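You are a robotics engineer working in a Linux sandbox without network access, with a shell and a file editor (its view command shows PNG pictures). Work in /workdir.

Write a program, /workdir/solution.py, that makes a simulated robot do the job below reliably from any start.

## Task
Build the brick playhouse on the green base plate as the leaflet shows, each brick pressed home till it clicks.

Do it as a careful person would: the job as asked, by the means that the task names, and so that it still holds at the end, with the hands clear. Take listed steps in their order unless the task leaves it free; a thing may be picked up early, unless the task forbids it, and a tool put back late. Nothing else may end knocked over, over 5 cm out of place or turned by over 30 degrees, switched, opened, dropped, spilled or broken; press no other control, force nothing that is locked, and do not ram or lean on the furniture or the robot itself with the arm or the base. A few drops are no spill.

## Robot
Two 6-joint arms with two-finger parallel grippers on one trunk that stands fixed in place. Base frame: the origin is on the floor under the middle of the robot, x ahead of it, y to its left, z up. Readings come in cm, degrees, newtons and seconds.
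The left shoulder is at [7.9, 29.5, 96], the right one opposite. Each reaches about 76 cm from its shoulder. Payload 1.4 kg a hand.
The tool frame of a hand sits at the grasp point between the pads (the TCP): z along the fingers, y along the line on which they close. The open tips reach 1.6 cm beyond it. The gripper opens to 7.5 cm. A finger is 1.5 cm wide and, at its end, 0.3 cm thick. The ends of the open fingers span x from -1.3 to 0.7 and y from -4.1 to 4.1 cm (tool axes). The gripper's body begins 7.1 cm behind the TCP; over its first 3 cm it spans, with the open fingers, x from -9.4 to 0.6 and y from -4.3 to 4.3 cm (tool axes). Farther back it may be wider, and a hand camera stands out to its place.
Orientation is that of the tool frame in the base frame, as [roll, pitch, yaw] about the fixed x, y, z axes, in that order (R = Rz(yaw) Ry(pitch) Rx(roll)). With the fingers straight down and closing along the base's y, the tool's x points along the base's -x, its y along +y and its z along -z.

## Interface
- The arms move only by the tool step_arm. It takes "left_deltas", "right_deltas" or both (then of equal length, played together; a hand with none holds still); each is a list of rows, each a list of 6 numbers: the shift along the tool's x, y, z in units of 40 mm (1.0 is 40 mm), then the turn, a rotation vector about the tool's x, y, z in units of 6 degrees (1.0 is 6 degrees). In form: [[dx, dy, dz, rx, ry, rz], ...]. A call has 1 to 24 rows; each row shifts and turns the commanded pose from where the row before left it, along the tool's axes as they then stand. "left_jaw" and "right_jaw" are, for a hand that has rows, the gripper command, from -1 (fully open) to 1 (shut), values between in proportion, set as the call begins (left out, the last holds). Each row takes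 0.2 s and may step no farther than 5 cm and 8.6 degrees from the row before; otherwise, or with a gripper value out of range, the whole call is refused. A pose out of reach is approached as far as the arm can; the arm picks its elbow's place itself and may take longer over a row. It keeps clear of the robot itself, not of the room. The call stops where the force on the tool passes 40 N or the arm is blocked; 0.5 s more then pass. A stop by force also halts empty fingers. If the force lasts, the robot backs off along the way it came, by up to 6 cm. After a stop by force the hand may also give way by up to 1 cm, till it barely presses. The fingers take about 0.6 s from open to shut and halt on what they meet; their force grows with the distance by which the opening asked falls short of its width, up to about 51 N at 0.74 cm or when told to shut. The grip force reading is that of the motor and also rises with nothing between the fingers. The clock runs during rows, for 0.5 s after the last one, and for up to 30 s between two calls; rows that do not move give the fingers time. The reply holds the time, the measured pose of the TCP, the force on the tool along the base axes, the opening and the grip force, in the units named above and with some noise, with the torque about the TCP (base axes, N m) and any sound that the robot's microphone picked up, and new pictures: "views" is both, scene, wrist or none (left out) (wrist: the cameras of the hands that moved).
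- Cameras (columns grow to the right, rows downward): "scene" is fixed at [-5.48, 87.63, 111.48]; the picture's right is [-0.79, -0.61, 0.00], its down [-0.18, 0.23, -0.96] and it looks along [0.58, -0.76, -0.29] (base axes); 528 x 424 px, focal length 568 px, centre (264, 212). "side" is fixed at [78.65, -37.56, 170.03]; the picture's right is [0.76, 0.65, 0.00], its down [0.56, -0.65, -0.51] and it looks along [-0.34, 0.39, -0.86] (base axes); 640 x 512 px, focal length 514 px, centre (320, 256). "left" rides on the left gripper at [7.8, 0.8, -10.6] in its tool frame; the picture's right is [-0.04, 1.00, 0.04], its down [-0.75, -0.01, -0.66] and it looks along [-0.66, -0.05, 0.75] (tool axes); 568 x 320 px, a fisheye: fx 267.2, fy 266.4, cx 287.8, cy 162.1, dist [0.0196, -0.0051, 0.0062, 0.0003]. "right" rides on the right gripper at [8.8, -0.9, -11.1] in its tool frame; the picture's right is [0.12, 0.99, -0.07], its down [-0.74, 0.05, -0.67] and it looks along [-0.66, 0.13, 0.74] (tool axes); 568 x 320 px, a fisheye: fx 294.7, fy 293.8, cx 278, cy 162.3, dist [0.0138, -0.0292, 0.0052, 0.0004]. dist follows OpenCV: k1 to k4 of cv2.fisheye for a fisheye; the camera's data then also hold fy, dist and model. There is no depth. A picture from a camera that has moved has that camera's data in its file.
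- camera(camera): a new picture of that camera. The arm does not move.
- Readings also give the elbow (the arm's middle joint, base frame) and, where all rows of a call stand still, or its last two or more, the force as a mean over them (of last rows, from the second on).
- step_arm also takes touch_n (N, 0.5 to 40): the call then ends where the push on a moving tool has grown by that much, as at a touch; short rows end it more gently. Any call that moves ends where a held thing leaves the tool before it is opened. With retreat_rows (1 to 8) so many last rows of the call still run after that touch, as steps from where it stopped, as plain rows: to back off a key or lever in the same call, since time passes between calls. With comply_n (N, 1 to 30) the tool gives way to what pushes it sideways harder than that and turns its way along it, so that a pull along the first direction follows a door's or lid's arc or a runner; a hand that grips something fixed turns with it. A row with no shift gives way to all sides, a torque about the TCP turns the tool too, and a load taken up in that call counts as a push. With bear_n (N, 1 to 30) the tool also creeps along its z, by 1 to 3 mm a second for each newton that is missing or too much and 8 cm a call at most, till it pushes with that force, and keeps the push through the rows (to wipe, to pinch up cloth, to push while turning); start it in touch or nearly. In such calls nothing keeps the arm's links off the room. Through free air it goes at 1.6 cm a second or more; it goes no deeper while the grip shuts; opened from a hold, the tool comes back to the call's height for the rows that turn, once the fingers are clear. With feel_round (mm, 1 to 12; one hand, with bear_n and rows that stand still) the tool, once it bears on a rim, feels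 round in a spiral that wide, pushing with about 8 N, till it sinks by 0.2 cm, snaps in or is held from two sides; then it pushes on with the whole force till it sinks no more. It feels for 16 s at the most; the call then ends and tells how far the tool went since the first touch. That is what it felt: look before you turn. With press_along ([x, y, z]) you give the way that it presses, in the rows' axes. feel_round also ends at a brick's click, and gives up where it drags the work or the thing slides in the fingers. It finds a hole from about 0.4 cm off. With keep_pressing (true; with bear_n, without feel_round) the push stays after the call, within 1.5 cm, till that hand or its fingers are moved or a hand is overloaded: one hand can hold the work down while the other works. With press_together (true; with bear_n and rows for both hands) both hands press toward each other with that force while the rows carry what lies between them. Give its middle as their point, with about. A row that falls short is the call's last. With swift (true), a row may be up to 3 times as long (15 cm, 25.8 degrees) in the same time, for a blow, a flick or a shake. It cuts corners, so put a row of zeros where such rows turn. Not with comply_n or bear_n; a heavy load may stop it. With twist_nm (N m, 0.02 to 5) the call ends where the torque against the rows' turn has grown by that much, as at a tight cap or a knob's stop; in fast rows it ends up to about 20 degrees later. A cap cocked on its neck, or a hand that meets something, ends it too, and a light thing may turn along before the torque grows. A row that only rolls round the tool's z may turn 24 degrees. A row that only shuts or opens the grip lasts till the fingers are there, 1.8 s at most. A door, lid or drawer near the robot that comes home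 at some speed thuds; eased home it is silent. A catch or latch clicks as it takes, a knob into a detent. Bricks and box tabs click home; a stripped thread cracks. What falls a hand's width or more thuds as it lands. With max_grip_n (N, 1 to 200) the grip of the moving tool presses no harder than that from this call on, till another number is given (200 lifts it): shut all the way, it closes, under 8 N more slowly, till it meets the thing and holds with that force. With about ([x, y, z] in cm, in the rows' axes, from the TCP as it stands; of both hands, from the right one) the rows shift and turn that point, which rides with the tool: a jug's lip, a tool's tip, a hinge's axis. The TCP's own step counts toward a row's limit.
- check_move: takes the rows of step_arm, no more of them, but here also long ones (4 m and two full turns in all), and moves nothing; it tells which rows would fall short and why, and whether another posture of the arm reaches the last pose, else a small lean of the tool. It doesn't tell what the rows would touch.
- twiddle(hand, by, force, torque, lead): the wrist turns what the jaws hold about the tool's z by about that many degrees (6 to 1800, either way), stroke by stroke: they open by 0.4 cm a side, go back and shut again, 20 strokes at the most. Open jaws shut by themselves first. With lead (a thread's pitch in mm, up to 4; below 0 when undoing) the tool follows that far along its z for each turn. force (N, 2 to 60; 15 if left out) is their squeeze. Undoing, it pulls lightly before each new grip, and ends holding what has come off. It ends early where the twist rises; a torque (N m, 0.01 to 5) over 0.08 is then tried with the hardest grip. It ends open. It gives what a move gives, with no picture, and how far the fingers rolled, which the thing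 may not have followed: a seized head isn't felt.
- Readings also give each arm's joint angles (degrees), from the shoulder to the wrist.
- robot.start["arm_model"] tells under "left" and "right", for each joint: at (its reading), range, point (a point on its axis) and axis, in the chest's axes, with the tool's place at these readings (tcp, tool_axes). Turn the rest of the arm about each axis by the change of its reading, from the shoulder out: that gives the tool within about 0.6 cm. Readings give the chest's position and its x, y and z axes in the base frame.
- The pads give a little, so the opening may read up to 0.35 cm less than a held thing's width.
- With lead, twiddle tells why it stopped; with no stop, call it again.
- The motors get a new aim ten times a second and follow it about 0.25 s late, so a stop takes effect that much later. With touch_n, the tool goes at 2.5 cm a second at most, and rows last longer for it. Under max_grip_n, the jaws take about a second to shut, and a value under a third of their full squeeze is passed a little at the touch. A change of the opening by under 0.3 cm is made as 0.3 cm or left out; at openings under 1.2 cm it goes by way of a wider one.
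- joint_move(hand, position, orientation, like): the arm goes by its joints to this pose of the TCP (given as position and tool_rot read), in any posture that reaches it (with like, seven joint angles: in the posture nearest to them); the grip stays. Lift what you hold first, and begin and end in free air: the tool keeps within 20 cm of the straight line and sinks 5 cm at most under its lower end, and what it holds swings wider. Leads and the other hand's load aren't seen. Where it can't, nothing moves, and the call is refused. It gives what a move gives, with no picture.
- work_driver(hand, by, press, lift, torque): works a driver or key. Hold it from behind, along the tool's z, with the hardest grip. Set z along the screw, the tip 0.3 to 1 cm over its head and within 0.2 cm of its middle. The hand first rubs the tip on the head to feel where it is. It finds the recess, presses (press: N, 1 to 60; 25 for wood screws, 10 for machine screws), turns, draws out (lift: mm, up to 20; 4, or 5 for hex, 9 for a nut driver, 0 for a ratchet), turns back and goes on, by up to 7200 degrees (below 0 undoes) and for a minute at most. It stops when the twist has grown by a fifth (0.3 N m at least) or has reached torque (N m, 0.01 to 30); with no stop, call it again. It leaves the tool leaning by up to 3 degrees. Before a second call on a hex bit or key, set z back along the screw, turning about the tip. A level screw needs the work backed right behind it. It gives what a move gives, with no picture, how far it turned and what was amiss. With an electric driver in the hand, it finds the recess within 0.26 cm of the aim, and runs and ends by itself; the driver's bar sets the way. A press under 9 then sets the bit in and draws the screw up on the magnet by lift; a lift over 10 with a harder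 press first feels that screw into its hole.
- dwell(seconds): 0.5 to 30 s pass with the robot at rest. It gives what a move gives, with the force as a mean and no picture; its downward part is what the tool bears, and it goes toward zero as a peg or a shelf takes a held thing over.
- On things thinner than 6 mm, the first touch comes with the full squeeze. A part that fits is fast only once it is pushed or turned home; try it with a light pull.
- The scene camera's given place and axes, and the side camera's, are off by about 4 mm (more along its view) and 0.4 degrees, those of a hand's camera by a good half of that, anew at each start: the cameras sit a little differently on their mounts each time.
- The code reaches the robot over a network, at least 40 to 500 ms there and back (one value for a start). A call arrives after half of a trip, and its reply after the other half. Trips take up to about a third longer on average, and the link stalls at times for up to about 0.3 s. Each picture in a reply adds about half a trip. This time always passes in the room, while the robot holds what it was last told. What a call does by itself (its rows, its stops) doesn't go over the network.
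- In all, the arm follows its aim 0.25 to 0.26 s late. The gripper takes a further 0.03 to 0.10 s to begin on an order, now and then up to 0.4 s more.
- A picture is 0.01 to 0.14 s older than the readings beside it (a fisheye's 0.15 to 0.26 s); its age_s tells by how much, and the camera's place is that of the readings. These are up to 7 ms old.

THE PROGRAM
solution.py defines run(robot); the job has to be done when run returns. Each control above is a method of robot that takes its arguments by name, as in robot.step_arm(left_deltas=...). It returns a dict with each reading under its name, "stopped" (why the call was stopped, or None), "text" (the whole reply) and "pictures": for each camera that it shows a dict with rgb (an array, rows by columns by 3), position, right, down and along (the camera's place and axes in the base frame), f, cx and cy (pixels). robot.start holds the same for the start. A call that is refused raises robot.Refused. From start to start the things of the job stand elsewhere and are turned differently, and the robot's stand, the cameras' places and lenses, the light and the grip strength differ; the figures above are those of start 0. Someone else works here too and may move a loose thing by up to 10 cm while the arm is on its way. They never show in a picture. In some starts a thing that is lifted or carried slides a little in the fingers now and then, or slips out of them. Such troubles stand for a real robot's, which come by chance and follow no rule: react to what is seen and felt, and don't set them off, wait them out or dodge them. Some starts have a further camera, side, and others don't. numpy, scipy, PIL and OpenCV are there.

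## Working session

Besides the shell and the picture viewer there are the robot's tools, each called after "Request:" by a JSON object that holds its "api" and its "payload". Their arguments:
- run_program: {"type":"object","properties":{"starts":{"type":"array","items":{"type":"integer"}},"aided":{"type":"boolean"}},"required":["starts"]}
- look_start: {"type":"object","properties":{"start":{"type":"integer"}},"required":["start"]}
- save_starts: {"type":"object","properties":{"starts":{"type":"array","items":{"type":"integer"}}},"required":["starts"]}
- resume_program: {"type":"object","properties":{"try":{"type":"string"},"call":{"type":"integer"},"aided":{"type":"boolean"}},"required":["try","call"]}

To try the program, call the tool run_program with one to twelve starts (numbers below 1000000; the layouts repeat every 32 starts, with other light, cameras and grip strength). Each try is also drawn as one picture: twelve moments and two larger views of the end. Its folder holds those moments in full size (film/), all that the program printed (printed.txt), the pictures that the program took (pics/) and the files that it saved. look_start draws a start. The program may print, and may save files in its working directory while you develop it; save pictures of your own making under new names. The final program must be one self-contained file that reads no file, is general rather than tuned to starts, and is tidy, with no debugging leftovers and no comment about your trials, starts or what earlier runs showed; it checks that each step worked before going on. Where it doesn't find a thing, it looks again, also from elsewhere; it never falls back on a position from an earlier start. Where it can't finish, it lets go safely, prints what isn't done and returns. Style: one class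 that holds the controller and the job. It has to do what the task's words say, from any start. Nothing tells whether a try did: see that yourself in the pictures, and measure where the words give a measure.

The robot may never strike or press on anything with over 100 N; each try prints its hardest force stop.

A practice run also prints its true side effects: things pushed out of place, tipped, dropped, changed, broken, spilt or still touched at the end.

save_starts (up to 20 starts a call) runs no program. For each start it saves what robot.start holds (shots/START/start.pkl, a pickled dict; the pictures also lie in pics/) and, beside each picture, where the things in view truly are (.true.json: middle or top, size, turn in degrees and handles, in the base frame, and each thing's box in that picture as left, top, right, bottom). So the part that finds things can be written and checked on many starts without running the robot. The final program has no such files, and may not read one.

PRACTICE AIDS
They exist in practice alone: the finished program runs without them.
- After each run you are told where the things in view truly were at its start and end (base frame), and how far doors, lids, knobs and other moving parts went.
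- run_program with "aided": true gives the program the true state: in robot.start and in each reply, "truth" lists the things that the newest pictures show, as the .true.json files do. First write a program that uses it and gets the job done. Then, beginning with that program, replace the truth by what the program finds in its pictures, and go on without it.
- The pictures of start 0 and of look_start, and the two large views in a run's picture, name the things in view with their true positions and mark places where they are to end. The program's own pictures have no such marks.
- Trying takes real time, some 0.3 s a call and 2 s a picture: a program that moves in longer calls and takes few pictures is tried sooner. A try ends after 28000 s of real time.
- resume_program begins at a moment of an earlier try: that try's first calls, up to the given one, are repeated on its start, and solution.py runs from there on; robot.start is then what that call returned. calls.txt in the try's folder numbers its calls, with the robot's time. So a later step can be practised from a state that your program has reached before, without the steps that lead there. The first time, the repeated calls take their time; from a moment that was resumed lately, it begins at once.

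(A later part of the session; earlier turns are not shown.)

Request:
{"api": "run_program", "payload": {"starts": [282,291,263,257,258,262,267,268,272,273,274,276], "aided": true}}

```text
start 282: the program ran to its end; ended at 800 s after 342 calls; force stops 0; side effects: none; picture: runs/033_start282/film.png
truly, at the start (base frame, cm): green base plate middle [40.7, -0.2, 75.2], turned -98.0 degrees; yellow two-by-three brick middle [41.5, -16.5, 75.8], turned -51.0 degrees; yellow two-by-three brick middle [26.6, 33.6, 75.8], turned -92.0 degrees; yellow one-by-two brick middle [36.2, 49.4, 74.9], turned -43.0 degrees; grey two-by-two building tile middle [46.3, -21.0, 75.0], turned 54.0 degrees; blue one-by-two brick middle [38.8, 38.7, 75.8], turned -125.0 degrees; blue one-by-two brick middle [28.6, 20.3, 75.8], turned 110.0 degrees; yellow one-by-six brick middle [22.6, -23.1, 75.8], turned -38.0 degrees; red round brick middle [45.6, -26.9, 75.8], turned 147.0 degrees; yellow one-by-six brick middle [20.5, -13.2, 74.9], turned -102.0 degrees; white one-by-two window frame middle [30.7, 28.6, 76.8], turned 107.0 degrees; white one-by-two window frame middle [21.3, 14.1, 75.9], turned -58.0 degrees; white three-by-six building plate middle [34.7, 21.2, 75.2], turned -102.0 degrees; yellow two-by-three brick middle [28.0, -34.6, 75.8], turned -93.0 degrees; orange two-by-three sloped brick middle [44.6, 32.7, 75.8], turned -132.0 degrees; orange two-by-three sloped brick middle [18.4, -31.0, 75.4], turned 139.0 degrees
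truly, at the end (base frame, cm): green base plate middle [40.6, 0.0, 75.2], turned -98.0 degrees; yellow two-by-three brick middle [37.5, -4.4, 76.5], turned -8.0 degrees; yellow two-by-three brick middle [26.6, 33.6, 75.8], turned -92.0 degrees; yellow one-by-two brick middle [36.4, -1.0, 76.5], turned -98.0 degrees; grey two-by-two building tile middle [43.5, -2.0, 75.6], turned -8.0 degrees; blue one-by-two brick middle [43.8, -5.3, 76.4], turned 81.0 degrees; blue one-by-two brick middle [44.8, 1.0, 76.4], turned 81.0 degrees; yellow one-by-six brick middle [36.4, -1.0, 78.4], turned 82.0 degrees; red round brick middle [44.7, 5.9, 76.5], turned 172.0 degrees; yellow one-by-six brick middle [20.5, -13.2, 74.9], turned -102.0 degrees; white one-by-two window frame middle [30.7, 28.6, 76.8], turned 107.0 degrees; white one-by-two window frame middle [21.3, 14.1, 75.9], turned -58.0 degrees; white three-by-six building plate middle [34.7, 21.2, 75.2], turned -102.0 degrees; yellow two-by-three brick middle [38.4, 2.0, 76.5], turned -8.0 degrees; orange two-by-three sloped brick middle [44.6, 32.7, 75.8], turned -132.0 degrees; orange two-by-three sloped brick middle [18.3, -31.0, 75.4], turned 139.0 degrees
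built 8

start 291: the program ran to its end; ended at 586 s after 222 calls; force stops 0; side effects: none; picture: runs/033_start291/film.png
truly, at the start (base frame, cm): green base plate middle [44.7, -2.7, 74.4], turned -179.0 degrees; yellow two-by-three brick middle [21.0, 21.5, 74.7], turned 163.0 degrees; yellow two-by-three brick middle [37.5, 19.3, 75.1], turned 32.0 degrees; yellow one-by-two brick middle [36.5, 37.7, 74.2], turned -21.0 degrees; grey two-by-two building tile middle [44.1, -33.8, 74.2], turned 125.0 degrees; blue one-by-two brick middle [36.1, 28.3, 75.1], turned 62.0 degrees; blue one-by-two brick middle [28.5, -4.3, 75.1], turned 95.0 degrees; yellow one-by-six brick middle [21.1, -44.2, 75.1], turned -133.0 degrees; red round brick middle [27.8, 2.4, 75.1], turned -170.0 degrees; yellow one-by-six brick middle [30.3, -26.2, 75.1], turned 72.0 degrees; white one-by-two window frame middle [21.7, 31.8, 75.1], turned 96.0 degrees; white one-by-two window frame middle [22.6, -22.4, 76.0], turned -36.0 degrees; white three-by-six building plate middle [24.9, -14.3, 74.4], turned 27.0 degrees; yellow two-by-three brick middle [32.3, -59.6, 74.2], turned -52.0 degrees; orange two-by-three sloped brick middle [43.6, -25.2, 75.1], turned -35.0 degrees; orange two-by-three sloped brick middle [18.1, -35.9, 74.6], turned 86.0 degrees
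truly, at the end (base frame, cm): green base plate middle [44.6, -2.8, 74.4], turned -178.0 degrees; yellow two-by-three brick middle [20.9, 21.5, 74.7], turned 163.0 degrees; yellow two-by-three brick middle [46.2, -0.3, 75.7], turned 92.0 degrees; yellow one-by-two brick middle [42.9, 1.2, 75.7], turned -178.0 degrees; grey two-by-two building tile middle [43.1, -6.0, 74.9], turned -178.0 degrees; blue one-by-two brick middle [46.3, -6.7, 75.7], turned -178.0 degrees; blue one-by-two brick middle [40.0, -6.9, 75.7], turned 2.0 degrees; yellow one-by-six brick middle [21.1, -44.2, 75.1], turned -133.0 degrees; red round brick middle [27.8, 2.4, 75.1], turned -170.0 degrees; yellow one-by-six brick middle [30.3, -26.2, 75.1], turned 72.0 degrees; white one-by-two window frame middle [21.7, 31.8, 75.1], turned 96.0 degrees; white one-by-two window frame middle [22.6, -22.4, 76.0], turned -36.0 degrees; white three-by-six building plate middle [24.9, -14.3, 74.4], turned 27.0 degrees; yellow two-by-three brick middle [39.8, -0.5, 75.7], turned 92.0 degrees; orange two-by-three sloped brick middle [43.6, -25.2, 75.1], turned -35.0 degrees; orange two-by-three sloped brick middle [18.0, -35.9, 74.6], turned 86.0 degrees
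built 6

start 263: the program ran to its end; ended at 675 s after 329 calls; force stops 0; side effects: playhouse is still touched; picture: runs/033_start263/film.png
truly, at the start (base frame, cm): green base plate middle [56.6, -9.4, 76.3], turned -136.0 degrees; yellow two-by-three brick middle [36.6, 16.3, 76.9], turned -166.0 degrees; yellow two-by-three brick middle [45.6, 19.1, 76.9], turned -71.0 degrees; yellow one-by-two brick middle [48.5, 25.7, 76.9], turned -13.0 degrees; grey two-by-two building tile middle [66.5, -31.4, 76.1], turned 169.0 degrees; blue one-by-two brick middle [44.9, 29.5, 76.9], turned 37.0 degrees; blue one-by-two brick middle [45.5, -1.3, 76.9], turned -60.0 degrees; yellow one-by-six brick middle [45.7, -47.2, 76.9], turned -132.0 degrees; red round brick middle [61.2, -40.4, 76.9], turned 87.0 degrees; yellow one-by-six brick middle [59.5, -26.0, 76.9], turned 119.0 degrees; white one-by-two window frame middle [54.9, 26.3, 77.9], turned 114.0 degrees; white one-by-two window frame middle [41.8, -14.6, 77.9], turned -146.0 degrees; white three-by-six building plate middle [45.7, 7.1, 76.3], turned -176.0 degrees; yellow two-by-three brick middle [40.9, -29.8, 76.9], turned 163.0 degrees; orange two-by-three sloped brick middle [56.2, -48.7, 76.9], turned 17.0 degrees; orange two-by-three sloped brick middle [42.5, -40.5, 76.9], turned -59.0 degrees
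truly, at the end (base frame, cm): green base plate middle [46.0, -2.7, 76.3], turned -85.0 degrees; yellow two-by-three brick middle [43.5, -1.4, 77.6], turned -175.0 degrees; yellow two-by-three brick middle [45.6, 19.1, 76.9], turned -71.0 degrees; yellow one-by-two brick middle [42.2, -4.7, 77.6], turned 95.0 degrees; grey two-by-two building tile middle [49.3, -4.1, 76.7], turned -85.0 degrees; blue one-by-two brick middle [49.8, -3.7, 80.2], turned -89.0 degrees; blue one-by-two brick middle [50.4, -7.2, 77.6], turned -85.0 degrees; yellow one-by-six brick middle [45.7, -47.2, 76.9], turned -132.0 degrees; red round brick middle [61.2, -40.4, 76.9], turned 87.0 degrees; yellow one-by-six brick middle [59.5, -26.0, 76.9], turned 119.0 degrees; white one-by-two window frame middle [54.9, 26.3, 77.9], turned 114.0 degrees; white one-by-two window frame middle [41.8, -14.6, 77.9], turned -146.0 degrees; white three-by-six building plate middle [38.6, 24.9, 76.3], turned 99.0 degrees; yellow two-by-three brick middle [44.0, -7.7, 77.6], turned 5.0 degrees; orange two-by-three sloped brick middle [56.2, -48.7, 76.9], turned 17.0 degrees; orange two-by-three sloped brick middle [42.5, -40.5, 76.9], turned -59.0 degrees
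built 5

start 257: the program ran to its end; ended at 1163 s after 529 calls; force stops 0; side effects: none; picture: runs/033_start257/film.png
truly, at the start (base frame, cm): green base plate middle [47.8, -7.2, 76.0], turned -26.0 degrees; yellow two-by-three brick middle [55.4, 39.3, 76.3], turned 101.0 degrees; yellow two-by-three brick middle [45.0, -38.6, 76.6], turned 162.0 degrees; yellow one-by-two brick middle [39.4, 45.5, 75.7], turned 158.0 degrees; grey two-by-two building tile middle [33.2, -37.7, 75.8], turned 147.0 degrees; blue one-by-two brick middle [39.2, 34.9, 76.6], turned -75.0 degrees; blue one-by-two brick middle [36.6, 15.6, 76.6], turned -139.0 degrees; yellow one-by-six brick middle [41.5, -33.1, 76.6], turned -127.0 degrees; red round brick middle [33.3, -27.6, 76.6], turned 155.0 degrees; yellow one-by-six brick middle [52.2, -20.6, 76.6], turned 36.0 degrees; white one-by-two window frame middle [48.5, 23.1, 77.6], turned 71.0 degrees; white one-by-two window frame middle [35.8, 12.0, 77.6], turned -85.0 degrees; white three-by-six building plate middle [47.6, 9.6, 76.0], turned 97.0 degrees; yellow two-by-three brick middle [52.1, -36.8, 76.6], turned 119.0 degrees; orange two-by-three sloped brick middle [33.1, -15.7, 76.6], turned 108.0 degrees; orange two-by-three sloped brick middle [53.5, 21.4, 76.6], turned -167.0 degrees
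truly, at the end (base frame, cm): green base plate middle [41.9, 0.9, 76.0], turned -111.0 degrees; yellow two-by-three brick middle [39.1, 0.3, 83.7], turned -21.0 degrees; yellow two-by-three brick middle [37.9, -2.7, 77.3], turned -21.0 degrees; yellow one-by-two brick middle [37.6, 0.9, 77.3], turned 69.0 degrees; grey two-by-two building tile middle [44.3, -1.7, 76.4], turned -111.0 degrees; blue one-by-two brick middle [43.9, -5.0, 77.3], turned 69.0 degrees; blue one-by-two brick middle [46.2, 1.0, 77.3], turned -111.0 degrees; yellow one-by-six brick middle [37.6, 0.9, 79.2], turned -111.0 degrees; red round brick middle [47.2, 5.8, 77.3], turned -111.0 degrees; yellow one-by-six brick middle [37.6, 0.9, 81.1], turned 69.0 degrees; white one-by-two window frame middle [41.7, 2.7, 80.1], turned 69.0 degrees; white one-by-two window frame middle [39.4, -3.3, 80.1], turned -111.0 degrees; white three-by-six building plate middle [39.1, 0.3, 82.4], turned 69.0 degrees; yellow two-by-three brick middle [40.2, 3.3, 77.3], turned 159.0 degrees; orange two-by-three sloped brick middle [40.2, 3.3, 83.7], turned 69.0 degrees; orange two-by-three sloped brick middle [39.6, 1.8, 85.6], turned 69.0 degrees
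built 18

start 258: the program ran to its end; ended at 1466 s after 736 calls; force stops 1, the hardest at 40 N; side effects: none; picture: runs/033_start258/film.png
truly, at the start (base frame, cm): green base plate middle [56.9, -6.3, 75.3], turned 84.0 degrees; yellow two-by-three brick middle [47.1, -20.8, 76.0], turned 64.0 degrees; yellow two-by-three brick middle [55.1, 34.3, 76.0], turned -148.0 degrees; yellow one-by-two brick middle [46.9, -5.1, 76.0], turned -125.0 degrees; grey two-by-two building tile middle [54.0, -28.9, 75.1], turned 115.0 degrees; blue one-by-two brick middle [45.9, 40.0, 75.1], turned -162.0 degrees; blue one-by-two brick middle [49.0, 36.0, 76.0], turned -8.0 degrees; yellow one-by-six brick middle [38.8, -30.1, 76.0], turned 122.0 degrees; red round brick middle [42.7, -7.2, 76.0], turned -35.0 degrees; yellow one-by-six brick middle [35.3, -18.0, 76.0], turned -158.0 degrees; white one-by-two window frame middle [39.0, 26.4, 76.9], turned 9.0 degrees; white one-by-two window frame middle [52.3, 13.0, 76.9], turned -147.0 degrees; white three-by-six building plate middle [36.3, 1.3, 75.3], turned -71.0 degrees; yellow two-by-three brick middle [41.8, -48.5, 75.1], turned 66.0 degrees; orange two-by-three sloped brick middle [48.7, 28.7, 76.0], turned 40.0 degrees; orange two-by-three sloped brick middle [31.3, -40.0, 75.7], turned -21.0 degrees
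truly, at the end (base frame, cm): green base plate middle [45.3, -2.4, 75.3], turned 70.0 degrees; yellow two-by-three brick middle [41.4, -6.1, 76.6], turned 160.0 degrees; yellow two-by-three brick middle [42.5, -3.1, 83.0], turned 160.0 degrees; yellow one-by-two brick middle [41.0, -2.6, 76.6], turned 70.0 degrees; grey two-by-two building tile middle [47.8, -5.0, 75.7], turned -20.0 degrees; blue one-by-two brick middle [47.4, -8.3, 76.6], turned 70.0 degrees; blue one-by-two brick middle [49.6, -2.2, 76.6], turned -110.0 degrees; yellow one-by-six brick middle [41.0, -2.6, 78.5], turned -110.0 degrees; red round brick middle [50.4, 2.6, 76.6], turned 70.0 degrees; yellow one-by-six brick middle [41.0, -2.6, 80.4], turned -110.0 degrees; white one-by-two window frame middle [45.1, -0.6, 79.5], turned 70.0 degrees; white one-by-two window frame middle [42.9, -6.7, 79.5], turned -110.0 degrees; white three-by-six building plate middle [42.5, -3.1, 81.7], turned 70.0 degrees; yellow two-by-three brick middle [43.6, -0.1, 76.6], turned 160.0 degrees; orange two-by-three sloped brick middle [41.4, -6.1, 83.0], turned -110.0 degrees; orange two-by-three sloped brick middle [43.5, -0.1, 83.0], turned 70.0 degrees
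built 18

start 262: the program ran to its end; ended at 1653 s after 752 calls; force stops 0; side effects: none; picture: runs/033_start262/film.png
truly, at the start (base frame, cm): green base plate middle [65.6, -12.5, 76.1], turned -78.0 degrees; yellow two-by-three brick middle [64.6, 33.5, 76.5], turned -40.0 degrees; yellow two-by-three brick middle [62.9, 17.8, 76.8], turned 95.0 degrees; yellow one-by-two brick middle [54.9, 27.1, 76.8], turned -139.0 degrees; grey two-by-two building tile middle [57.8, -32.6, 75.9], turned 88.0 degrees; blue one-by-two brick middle [60.7, 30.8, 76.8], turned -67.0 degrees; blue one-by-two brick middle [43.5, -10.1, 76.8], turned -96.0 degrees; yellow one-by-six brick middle [40.9, -39.1, 76.8], turned -169.0 degrees; red round brick middle [58.1, -38.5, 76.8], turned -96.0 degrees; yellow one-by-six brick middle [48.2, -26.7, 76.8], turned -100.0 degrees; white one-by-two window frame middle [49.1, 19.2, 77.7], turned 48.0 degrees; white one-by-two window frame middle [51.9, -25.9, 77.7], turned -95.0 degrees; white three-by-six building plate middle [44.3, -1.2, 76.1], turned -169.0 degrees; yellow two-by-three brick middle [42.1, -27.3, 76.8], turned -33.0 degrees; orange two-by-three sloped brick middle [63.0, -46.9, 76.8], turned 31.0 degrees; orange two-by-three sloped brick middle [44.6, -53.0, 76.3], turned -171.0 degrees
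truly, at the end (base frame, cm): green base plate middle [45.5, -21.0, 76.1], turned -74.0 degrees; yellow two-by-three brick middle [42.8, -20.2, 77.4], turned -164.0 degrees; yellow two-by-three brick middle [43.6, -23.2, 83.8], turned -164.0 degrees; yellow one-by-two brick middle [42.1, -23.7, 77.4], turned 106.0 degrees; grey two-by-two building tile middle [49.0, -21.7, 76.5], turned 106.0 degrees; blue one-by-two brick middle [48.9, -18.4, 77.4], turned 106.0 degrees; blue one-by-two brick middle [50.7, -24.6, 77.4], turned 106.0 degrees; yellow one-by-six brick middle [42.1, -23.7, 79.3], turned 106.0 degrees; red round brick middle [46.9, -14.0, 77.4], turned 16.0 degrees; yellow one-by-six brick middle [42.1, -23.7, 81.2], turned 106.0 degrees; white one-by-two window frame middle [44.3, -19.7, 80.3], turned -74.0 degrees; white one-by-two window frame middle [46.0, -25.9, 80.3], turned -74.0 degrees; white three-by-six building plate middle [43.6, -23.2, 82.5], turned 106.0 degrees; yellow two-by-three brick middle [44.5, -26.3, 77.4], turned -164.0 degrees; orange two-by-three sloped brick middle [43.2, -21.7, 85.7], turned 106.0 degrees; orange two-by-three sloped brick middle [42.8, -20.1, 83.8], turned 106.0 degrees
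built 18

start 267: the program ran to its end; ended at 1414 s after 671 calls; force stops 0; side effects: none; picture: runs/033_start267/film.png
truly, at the start (base frame, cm): green base plate middle [46.0, 9.7, 74.4], turned 3.0 degrees; yellow two-by-three brick middle [38.2, 50.2, 74.7], turned -19.0 degrees; yellow two-by-three brick middle [52.5, 35.1, 75.1], turned -178.0 degrees; yellow one-by-two brick middle [51.3, 49.6, 75.1], turned 111.0 degrees; grey two-by-two building tile middle [32.5, -13.0, 73.3], turned 108.0 degrees; blue one-by-two brick middle [41.3, 55.7, 74.2], turned 109.0 degrees; blue one-by-two brick middle [66.0, 17.6, 75.1], turned -176.0 degrees; yellow one-by-six brick middle [39.3, -28.0, 75.1], turned 64.0 degrees; red round brick middle [57.1, -25.6, 75.1], turned 3.0 degrees; yellow one-by-six brick middle [41.4, -11.8, 75.1], turned 21.0 degrees; white one-by-two window frame middle [42.3, 36.5, 76.0], turned 77.0 degrees; white one-by-two window frame middle [34.9, 24.3, 75.1], turned -25.0 degrees; white three-by-six building plate middle [51.4, 28.1, 74.4], turned 25.0 degrees; yellow two-by-three brick middle [52.6, -33.8, 75.1], turned 96.0 degrees; orange two-by-three sloped brick middle [58.5, 45.9, 75.1], turned 79.0 degrees; orange two-by-three sloped brick middle [45.0, -36.4, 74.7], turned -152.0 degrees
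truly, at the end (base frame, cm): green base plate middle [45.6, 10.0, 74.4], turned 2.0 degrees; yellow two-by-three brick middle [47.1, 12.4, 75.7], turned -88.0 degrees; yellow two-by-three brick middle [40.7, 12.2, 75.7], turned -88.0 degrees; yellow one-by-two brick middle [43.9, 13.9, 75.7], turned 2.0 degrees; grey two-by-two building tile middle [44.1, 6.7, 74.9], turned -178.0 degrees; blue one-by-two brick middle [41.0, 5.8, 75.7], turned 2.0 degrees; blue one-by-two brick middle [47.4, 6.0, 75.7], turned -178.0 degrees; yellow one-by-six brick middle [43.9, 13.9, 79.6], turned -178.0 degrees; red round brick middle [52.1, 7.0, 75.7], turned -88.0 degrees; yellow one-by-six brick middle [43.9, 13.9, 77.7], turned -178.0 degrees; white one-by-two window frame middle [47.2, 10.8, 78.6], turned 2.0 degrees; white one-by-two window frame middle [40.8, 10.6, 78.6], turned -178.0 degrees; white three-by-six building plate middle [43.9, 12.3, 80.9], turned 2.0 degrees; yellow two-by-three brick middle [43.9, 12.3, 82.1], turned -88.0 degrees; orange two-by-three sloped brick middle [40.7, 12.2, 82.1], turned -178.0 degrees; orange two-by-three sloped brick middle [42.3, 12.3, 84.1], turned -178.0 degrees
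built 18

start 268: the program ran to its end; ended at 1373 s after 636 calls; force stops 0; side effects: none; picture: runs/033_start268/film.png
truly, at the start (base frame, cm): green base plate middle [37.8, 2.5, 75.1], turned 172.0 degrees; yellow two-by-three brick middle [48.7, 17.7, 75.7], turned -120.0 degrees; yellow two-by-three brick middle [29.8, 33.8, 75.7], turned -128.0 degrees; yellow one-by-two brick middle [46.3, 46.3, 75.7], turned -44.0 degrees; grey two-by-two building tile middle [44.0, -20.0, 74.9], turned -107.0 degrees; blue one-by-two brick middle [31.6, 44.2, 75.7], turned 173.0 degrees; blue one-by-two brick middle [46.5, 24.3, 75.7], turned -92.0 degrees; yellow one-by-six brick middle [36.3, -37.1, 75.7], turned -115.0 degrees; red round brick middle [54.0, -27.2, 75.7], turned -114.0 degrees; yellow one-by-six brick middle [36.9, -14.5, 75.7], turned 69.0 degrees; white one-by-two window frame middle [47.1, 35.9, 76.7], turned 84.0 degrees; white one-by-two window frame middle [31.3, 18.2, 76.7], turned -131.0 degrees; white three-by-six building plate middle [39.5, 18.6, 75.1], turned 92.0 degrees; yellow two-by-three brick middle [45.1, 42.3, 75.7], turned -173.0 degrees; orange two-by-three sloped brick middle [40.4, 33.6, 75.7], turned 79.0 degrees; orange two-by-three sloped brick middle [30.2, -28.6, 75.3], turned -80.0 degrees
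truly, at the end (base frame, cm): green base plate middle [36.7, 2.5, 75.1], turned 175.0 degrees; yellow two-by-three brick middle [35.3, 5.0, 82.8], turned 85.0 degrees; yellow two-by-three brick middle [38.5, 4.8, 76.4], turned -95.0 degrees; yellow one-by-two brick middle [35.4, 6.7, 76.4], turned 175.0 degrees; grey two-by-two building tile middle [34.8, -0.5, 75.5], turned -5.0 degrees; blue one-by-two brick middle [37.9, -1.6, 76.4], turned 175.0 degrees; blue one-by-two brick middle [31.6, -1.1, 76.4], turned 175.0 degrees; yellow one-by-six brick middle [35.4, 6.6, 80.2], turned 175.0 degrees; red round brick middle [42.8, -1.2, 76.4], turned 175.0 degrees; yellow one-by-six brick middle [35.4, 6.7, 78.3], turned -5.0 degrees; white one-by-two window frame middle [31.9, 3.7, 79.2], turned -5.0 degrees; white one-by-two window frame middle [38.3, 3.2, 79.2], turned 175.0 degrees; white three-by-six building plate middle [35.3, 5.0, 81.5], turned -5.0 degrees; yellow two-by-three brick middle [32.1, 5.3, 76.4], turned 85.0 degrees; orange two-by-three sloped brick middle [38.5, 4.8, 82.8], turned -5.0 degrees; orange two-by-three sloped brick middle [32.1, 5.3, 82.8], turned 175.0 degrees
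built 18

start 272: the program ran to its end; ended at 1753 s after 738 calls; force stops 0; side effects: none; picture: runs/033_start272/film.png
truly, at the start (base frame, cm): green base plate middle [51.7, -3.1, 76.0], turned 119.0 degrees; yellow two-by-three brick middle [37.6, 25.1, 76.7], turned 8.0 degrees; yellow two-by-three brick middle [32.5, 2.6, 76.7], turned -68.0 degrees; yellow one-by-two brick middle [32.7, 35.5, 76.7], turned 157.0 degrees; grey two-by-two building tile middle [49.4, -36.6, 75.8], turned 178.0 degrees; blue one-by-two brick middle [30.8, 45.0, 75.8], turned 49.0 degrees; blue one-by-two brick middle [28.2, -0.9, 75.8], turned 128.0 degrees; yellow one-by-six brick middle [33.6, -33.2, 76.7], turned -39.0 degrees; red round brick middle [56.3, -31.4, 76.7], turned -107.0 degrees; yellow one-by-six brick middle [37.9, -20.5, 76.7], turned -124.0 degrees; white one-by-two window frame middle [27.2, 29.4, 76.7], turned -84.0 degrees; white one-by-two window frame middle [46.8, 19.8, 77.6], turned -39.0 degrees; white three-by-six building plate middle [37.3, 16.7, 76.0], turned -7.0 degrees; yellow two-by-three brick middle [54.6, -17.1, 76.7], turned 112.0 degrees; orange two-by-three sloped brick middle [48.2, -29.4, 76.7], turned -156.0 degrees; orange two-by-three sloped brick middle [47.6, -46.2, 76.3], turned -118.0 degrees
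truly, at the end (base frame, cm): green base plate middle [41.6, -4.1, 76.0], turned 58.0 degrees; yellow two-by-three brick middle [37.0, -6.9, 77.3], turned -32.0 degrees; yellow two-by-three brick middle [40.5, -1.5, 77.3], turned -33.0 degrees; yellow one-by-two brick middle [37.4, -3.3, 77.3], turned 58.0 degrees; grey two-by-two building tile middle [43.5, -7.2, 76.4], turned 57.0 degrees; blue one-by-two brick middle [45.8, -4.9, 77.3], turned -122.0 degrees; blue one-by-two brick middle [42.4, -10.3, 77.3], turned -122.0 degrees; yellow one-by-six brick middle [37.4, -3.3, 79.2], turned 58.0 degrees; red round brick middle [47.8, -0.4, 77.3], turned 148.0 degrees; yellow one-by-six brick middle [37.4, -3.3, 81.1], turned -122.0 degrees; white one-by-two window frame middle [41.8, -2.3, 80.2], turned 58.0 degrees; white one-by-two window frame middle [38.4, -7.7, 80.2], turned -122.0 degrees; white three-by-six building plate middle [38.7, -4.2, 82.4], turned 58.0 degrees; yellow two-by-three brick middle [38.7, -4.2, 83.7], turned -32.0 degrees; orange two-by-three sloped brick middle [37.9, -5.5, 85.6], turned -122.0 degrees; orange two-by-three sloped brick middle [40.5, -1.5, 83.7], turned 58.0 degrees
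built 18

start 273: the program ran to its end; ended at 766 s after 304 calls; force stops 0; side effects: none; picture: runs/033_start273/film.png
truly, at the start (base frame, cm): green base plate middle [61.5, -1.2, 76.0], turned -93.0 degrees; yellow two-by-three brick middle [62.7, 36.0, 76.7], turned 96.0 degrees; yellow two-by-three brick middle [51.6, 10.2, 76.7], turned 155.0 degrees; yellow one-by-two brick middle [51.7, 44.8, 75.8], turned -54.0 degrees; grey two-by-two building tile middle [71.8, -32.5, 75.8], turned -23.0 degrees; blue one-by-two brick middle [43.1, 38.7, 76.7], turned 24.0 degrees; blue one-by-two brick middle [67.2, 9.9, 76.7], turned 32.0 degrees; yellow one-by-six brick middle [51.7, -41.4, 76.7], turned 52.0 degrees; red round brick middle [47.3, -22.4, 76.2], turned 131.0 degrees; yellow one-by-six brick middle [55.9, -17.5, 76.7], turned 122.0 degrees; white one-by-two window frame middle [39.2, 23.0, 75.4], turned -73.0 degrees; white one-by-two window frame middle [52.0, 4.3, 77.6], turned 177.0 degrees; white three-by-six building plate middle [57.6, 19.7, 76.0], turned 71.0 degrees; yellow two-by-three brick middle [49.3, -31.2, 76.6], turned -126.0 degrees; orange two-by-three sloped brick middle [65.5, -14.3, 76.7], turned 118.0 degrees; orange two-by-three sloped brick middle [63.2, -46.9, 75.8], turned 119.0 degrees
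truly, at the end (base frame, cm): green base plate middle [48.7, 34.4, 79.6], turned 101.0 degrees; yellow two-by-three brick middle [62.7, 36.0, 76.7], turned 96.0 degrees; yellow two-by-three brick middle [47.0, 29.1, 80.0], turned -170.0 degrees; yellow one-by-two brick middle [44.9, 32.0, 79.8], turned 100.0 degrees; grey two-by-two building tile middle [71.8, -32.5, 75.8], turned -23.0 degrees; blue one-by-two brick middle [43.1, 38.7, 76.7], turned 24.0 degrees; blue one-by-two brick middle [57.1, 39.3, 76.7], turned 20.0 degrees; yellow one-by-six brick middle [51.7, -41.4, 76.7], turned 52.0 degrees; red round brick middle [47.1, -22.4, 76.2], turned 132.0 degrees; yellow one-by-six brick middle [55.9, -17.5, 76.7], turned 122.0 degrees; white one-by-two window frame middle [39.2, 23.0, 75.4], turned -73.0 degrees; white one-by-two window frame middle [51.4, 38.2, 77.6], turned 159.0 degrees; white three-by-six building plate middle [64.2, 25.9, 76.0], turned -40.0 degrees; yellow two-by-three brick middle [45.8, 35.4, 80.3], turned 10.0 degrees; orange two-by-three sloped brick middle [65.5, -14.3, 76.7], turned 118.0 degrees; orange two-by-three sloped brick middle [63.2, -46.9, 75.8], turned 119.0 degrees
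built 2

start 274: the program ran to its end; ended at 1457 s after 666 calls; force stops 1, the hardest at 40 N; side effects: none; picture: runs/033_start274/film.png
truly, at the start (base frame, cm): green base plate middle [58.4, 15.5, 74.6], turned -86.0 degrees; yellow two-by-three brick middle [35.1, 45.3, 74.8], turned 75.0 degrees; yellow two-by-three brick middle [38.2, 3.8, 75.2], turned 103.0 degrees; yellow one-by-two brick middle [46.8, 66.7, 74.3], turned -177.0 degrees; grey two-by-two building tile middle [53.7, -26.1, 73.5], turned 179.0 degrees; blue one-by-two brick middle [51.0, 57.4, 75.2], turned 30.0 degrees; blue one-by-two brick middle [34.3, 36.2, 74.3], turned 130.0 degrees; yellow one-by-six brick middle [36.3, -25.1, 75.0], turned -86.0 degrees; red round brick middle [45.3, 33.3, 75.2], turned 180.0 degrees; yellow one-by-six brick middle [43.1, 0.8, 75.2], turned 68.0 degrees; white one-by-two window frame middle [35.6, 54.6, 75.3], turned -33.0 degrees; white one-by-two window frame middle [44.1, 13.2, 76.2], turned 13.0 degrees; white three-by-six building plate middle [39.0, 26.5, 74.6], turned -47.0 degrees; yellow two-by-three brick middle [49.7, 41.9, 75.2], turned 170.0 degrees; orange two-by-three sloped brick middle [55.2, 45.3, 75.2], turned -147.0 degrees; orange two-by-three sloped brick middle [53.7, -9.7, 75.2], turned 170.0 degrees
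truly, at the end (base frame, cm): green base plate middle [46.4, 7.7, 74.6], turned -105.0 degrees; yellow two-by-three brick middle [43.6, 6.8, 82.3], turned -15.0 degrees; yellow two-by-three brick middle [44.5, 9.9, 75.9], turned -15.0 degrees; yellow one-by-two brick middle [42.1, 7.2, 75.9], turned 75.0 degrees; grey two-by-two building tile middle [49.0, 5.3, 75.0], turned -105.0 degrees; blue one-by-two brick middle [50.6, 8.2, 75.9], turned -105.0 degrees; blue one-by-two brick middle [49.0, 2.0, 75.9], turned -105.0 degrees; yellow one-by-six brick middle [42.1, 7.2, 79.7], turned 75.0 degrees; red round brick middle [51.1, 13.0, 75.9], turned -15.0 degrees; yellow one-by-six brick middle [42.1, 7.2, 77.8], turned 75.0 degrees; white one-by-two window frame middle [46.0, 9.5, 78.8], turned -105.0 degrees; white one-by-two window frame middle [44.3, 3.3, 78.8], turned 75.0 degrees; white three-by-six building plate middle [43.6, 6.8, 81.0], turned -105.0 degrees; yellow two-by-three brick middle [42.8, 3.7, 75.9], turned -15.0 degrees; orange two-by-three sloped brick middle [44.4, 9.9, 82.3], turned 75.0 degrees; orange two-by-three sloped brick middle [43.2, 5.3, 84.2], turned -105.0 degrees
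built 18

start 276: the program ran to its end; ended at 1264 s after 488 calls; force stops 0; side effects: none; picture: runs/033_start276/film.png
truly, at the start (base frame, cm): green base plate middle [48.1, 10.9, 75.8], turned -175.0 degrees; yellow two-by-three brick middle [40.1, 40.1, 76.4], turned 166.0 degrees; yellow two-by-three brick middle [50.7, -31.6, 76.4], turned 14.0 degrees; yellow one-by-two brick middle [30.5, 51.6, 76.0], turned 97.0 degrees; grey two-by-two building tile middle [37.3, -12.0, 75.6], turned 150.0 degrees; blue one-by-two brick middle [45.0, 45.0, 76.4], turned -140.0 degrees; blue one-by-two brick middle [49.3, 29.8, 76.4], turned -173.0 degrees; yellow one-by-six brick middle [35.6, -31.2, 76.4], turned -146.0 degrees; red round brick middle [50.2, -21.8, 76.4], turned -174.0 degrees; yellow one-by-six brick middle [32.1, -8.8, 76.4], turned 91.0 degrees; white one-by-two window frame middle [27.0, 50.6, 76.5], turned -79.0 degrees; white one-by-two window frame middle [34.5, 18.1, 77.4], turned 30.0 degrees; white three-by-six building plate middle [41.1, 27.0, 75.8], turned -9.0 degrees; yellow two-by-three brick middle [34.1, 11.3, 76.4], turned -162.0 degrees; orange two-by-three sloped brick middle [53.0, -8.4, 76.4], turned -70.0 degrees; orange two-by-three sloped brick middle [31.9, -23.0, 76.4], turned -39.0 degrees
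truly, at the end (base frame, cm): green base plate middle [40.0, 5.4, 75.8], turned -108.0 degrees; yellow two-by-three brick middle [36.3, 1.6, 77.0], turned -18.0 degrees; yellow two-by-three brick middle [37.3, 4.6, 83.4], turned -18.0 degrees; yellow one-by-two brick middle [35.8, 5.1, 77.0], turned 72.0 degrees; grey two-by-two building tile middle [42.6, 2.9, 76.2], turned 72.0 degrees; blue one-by-two brick middle [42.4, -0.4, 77.0], turned 72.0 degrees; blue one-by-two brick middle [44.4, 5.7, 77.1], turned -108.0 degrees; yellow one-by-six brick middle [35.8, 5.1, 80.9], turned -108.0 degrees; red round brick middle [45.1, 10.5, 77.1], turned 72.0 degrees; yellow one-by-six brick middle [35.8, 5.1, 79.0], turned 72.0 degrees; white one-by-two window frame middle [39.8, 7.2, 79.9], turned -108.0 degrees; white one-by-two window frame middle [37.8, 1.1, 79.9], turned 72.0 degrees; white three-by-six building plate middle [37.3, 4.6, 82.2], turned -108.0 degrees; yellow two-by-three brick middle [38.2, 7.7, 77.0], turned -18.0 degrees; orange two-by-three sloped brick middle [36.8, 3.1, 85.4], turned -108.0 degrees; orange two-by-three sloped brick middle [37.8, 6.1, 85.4], turned 72.0 degrees
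built 18
```

```bash
cd /workdir; ./sm '033*'; for d in runs/033*; do if [ -s $d/tb.txt ]; then echo $d; tail -8 $d/tb.txt; fi; done
```

```text
## 033_start257 {}
0@57:pDpDp?S <grey tile is not where it was>  10@326:p...........cE
[529|165] END built 18 t 1163.3 cpu 66 MB 442
## 033_start258 {'yellow 1x2 brick': 1}
0@39:pDpDpDS  5@243:p.....#.#.E?DpDp...cE <blue 1x2 brick does not go onto its studs>  9@391:p....................E  11@464:p...Ec#h2  15@599:p?p??Dp..E <orange slope is not where it was|base plate is not where it was>  17@703:p..........cE
[736|206] END built 18 t 1466.4 cpu 101 MB 472
## 033_start262 {}
0@40:pDpDpD#SS  11@475:p..........Ech1
[752|201] END built 18 t 1652.5 cpu 75 MB 403
## 033_start263 {}
0@111:p.......#.#.E?Dp..cE <yellow 1x2 brick does not go onto its studs>  3@206:pDp......EWch1  5@277:pDp..#.#.E?##?##?##?D##?D##?D##?D##?D##?D##?? <blue 1x2 brick does not go onto its studs|right arm was stopped: out of reach|EXC KeyboardInterrupt()>
[329|88] END built 5 t 674.8 cpu 50 MB 458
## 033_start267 {}

[671|187] END built 18 t 1413.5 cpu 87 MB 454
## 033_start268 {'white 3x6 plate': 1}
3@101:p.....EWch1  5@159:p......E?p..cE <blue 1x2 brick has not clicked>  10@312:p..........cE  13@397:p...........E  14@432:p..........E?...........??p..........!.......Eh4 <orange slope does not go onto its studs|base plate is not where it was; letting go, as studs may hold brick|orange slope has not clicked>
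[636|210] END built 18 t 1373.1 cpu 79 MB 520
## 033_start272 {}
3@118:p..........Ech1  10@300:p..........E?p?p?p?pDp..cE!ch1 <white window has not clicked|white window is not where it was>
[738|228] END built 18 t 1752.5 cpu 94 MB 467
## 033_start273 {}
0@39:pDpDpDpDpDS  2@175:pDp...E?p?? <yellow 2x3 brick has not clicked|base plate is not where it was|yellow 2x3 brick (step 2), grey tile (step 3), blue 1x2 brick (step 3), blu>
[304|73] END built 2 t 765.4 cpu 41 MB 322
## 033_start274 {}
0@53:pDpDpDS  11@412:p........Ec#h1  15@529:pDp..................Ech1
[666|184] END built 18 t 1457.3 cpu 73 MB 479
## 033_start276 {}

[488|143] END built 18 t 1263.8 cpu 58 MB 486
## 033_start282 {}
8@255:p?#? <there is no way to grip yellow 1x6 brick|yellow 1x6 brick (step 5), white window (step 5), white window (step 5), wh>
[342|117] END built 8 t 799.5 cpu 76 MB 493
## 033_start291 {}
6@216:??????????? <there is no way to bring red round brick to its seat|EXC KeyboardInterrupt()>
[222|69] END built 6 t 585.2 cpu 51 MB 545
runs/033_start263
         ~~~~~~~~~~~~~~~^^^^^^^^^^^^^^
  File "/workdir/dev/frozen/sol.py", line 2016, in persist
    self.recover()
    ~~~~~~~~~~~~^^
  File "/workdir/dev/frozen/wrap.py", line 58, in recover
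    if s.troubles>MAXT or os.path.exists('/workdir/dev/STOP'): raise KeyboardInterrupt
                                                               ^^^^^^^^^^^^^^^^^^^^^^^
KeyboardInterrupt
runs/033_start273
    super().recover()
    ~~~~~~~~~~~~~~~^^
  File "/workdir/dev/frozen/sol.py", line 2035, in recover
    self.find_plate()
    ~~~~~~~~~~~~~~~^^
  File "/workdir/dev/frozen/sol.py", line 1338, in find_plate
    raise LookupError('the base plate is not to be seen')
LookupError: the base plate is not to be seen
runs/033_start282
  File "/workdir/dev/frozen/sol.py", line 2003, in next_brick
    self.fetch(place)
    ~~~~~~~~~~^^^^^^^
  File "/workdir/dev/frozen/sol.py", line 1960, in fetch
    parts = self.find(place.kind)
  File "/workdir/dev/frozen/sol.py", line 1417, in find
    raise LookupError(f'no {kind.name} is to be found')
LookupError: no yellow 1x6 brick is to be found
runs/033_start291
         ~~~~~~~~~~~~~~~^^^^^^^^^^^^^^
  File "/workdir/dev/frozen/sol.py", line 2016, in persist
    self.recover()
    ~~~~~~~~~~~~^^
  File "/workdir/dev/frozen/wrap.py", line 58, in recover
    if s.troubles>MAXT or os.path.exists('/workdir/dev/STOP'): raise KeyboardInterrupt
                                                               ^^^^^^^^^^^^^^^^^^^^^^^
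KeyboardInterrupt
```

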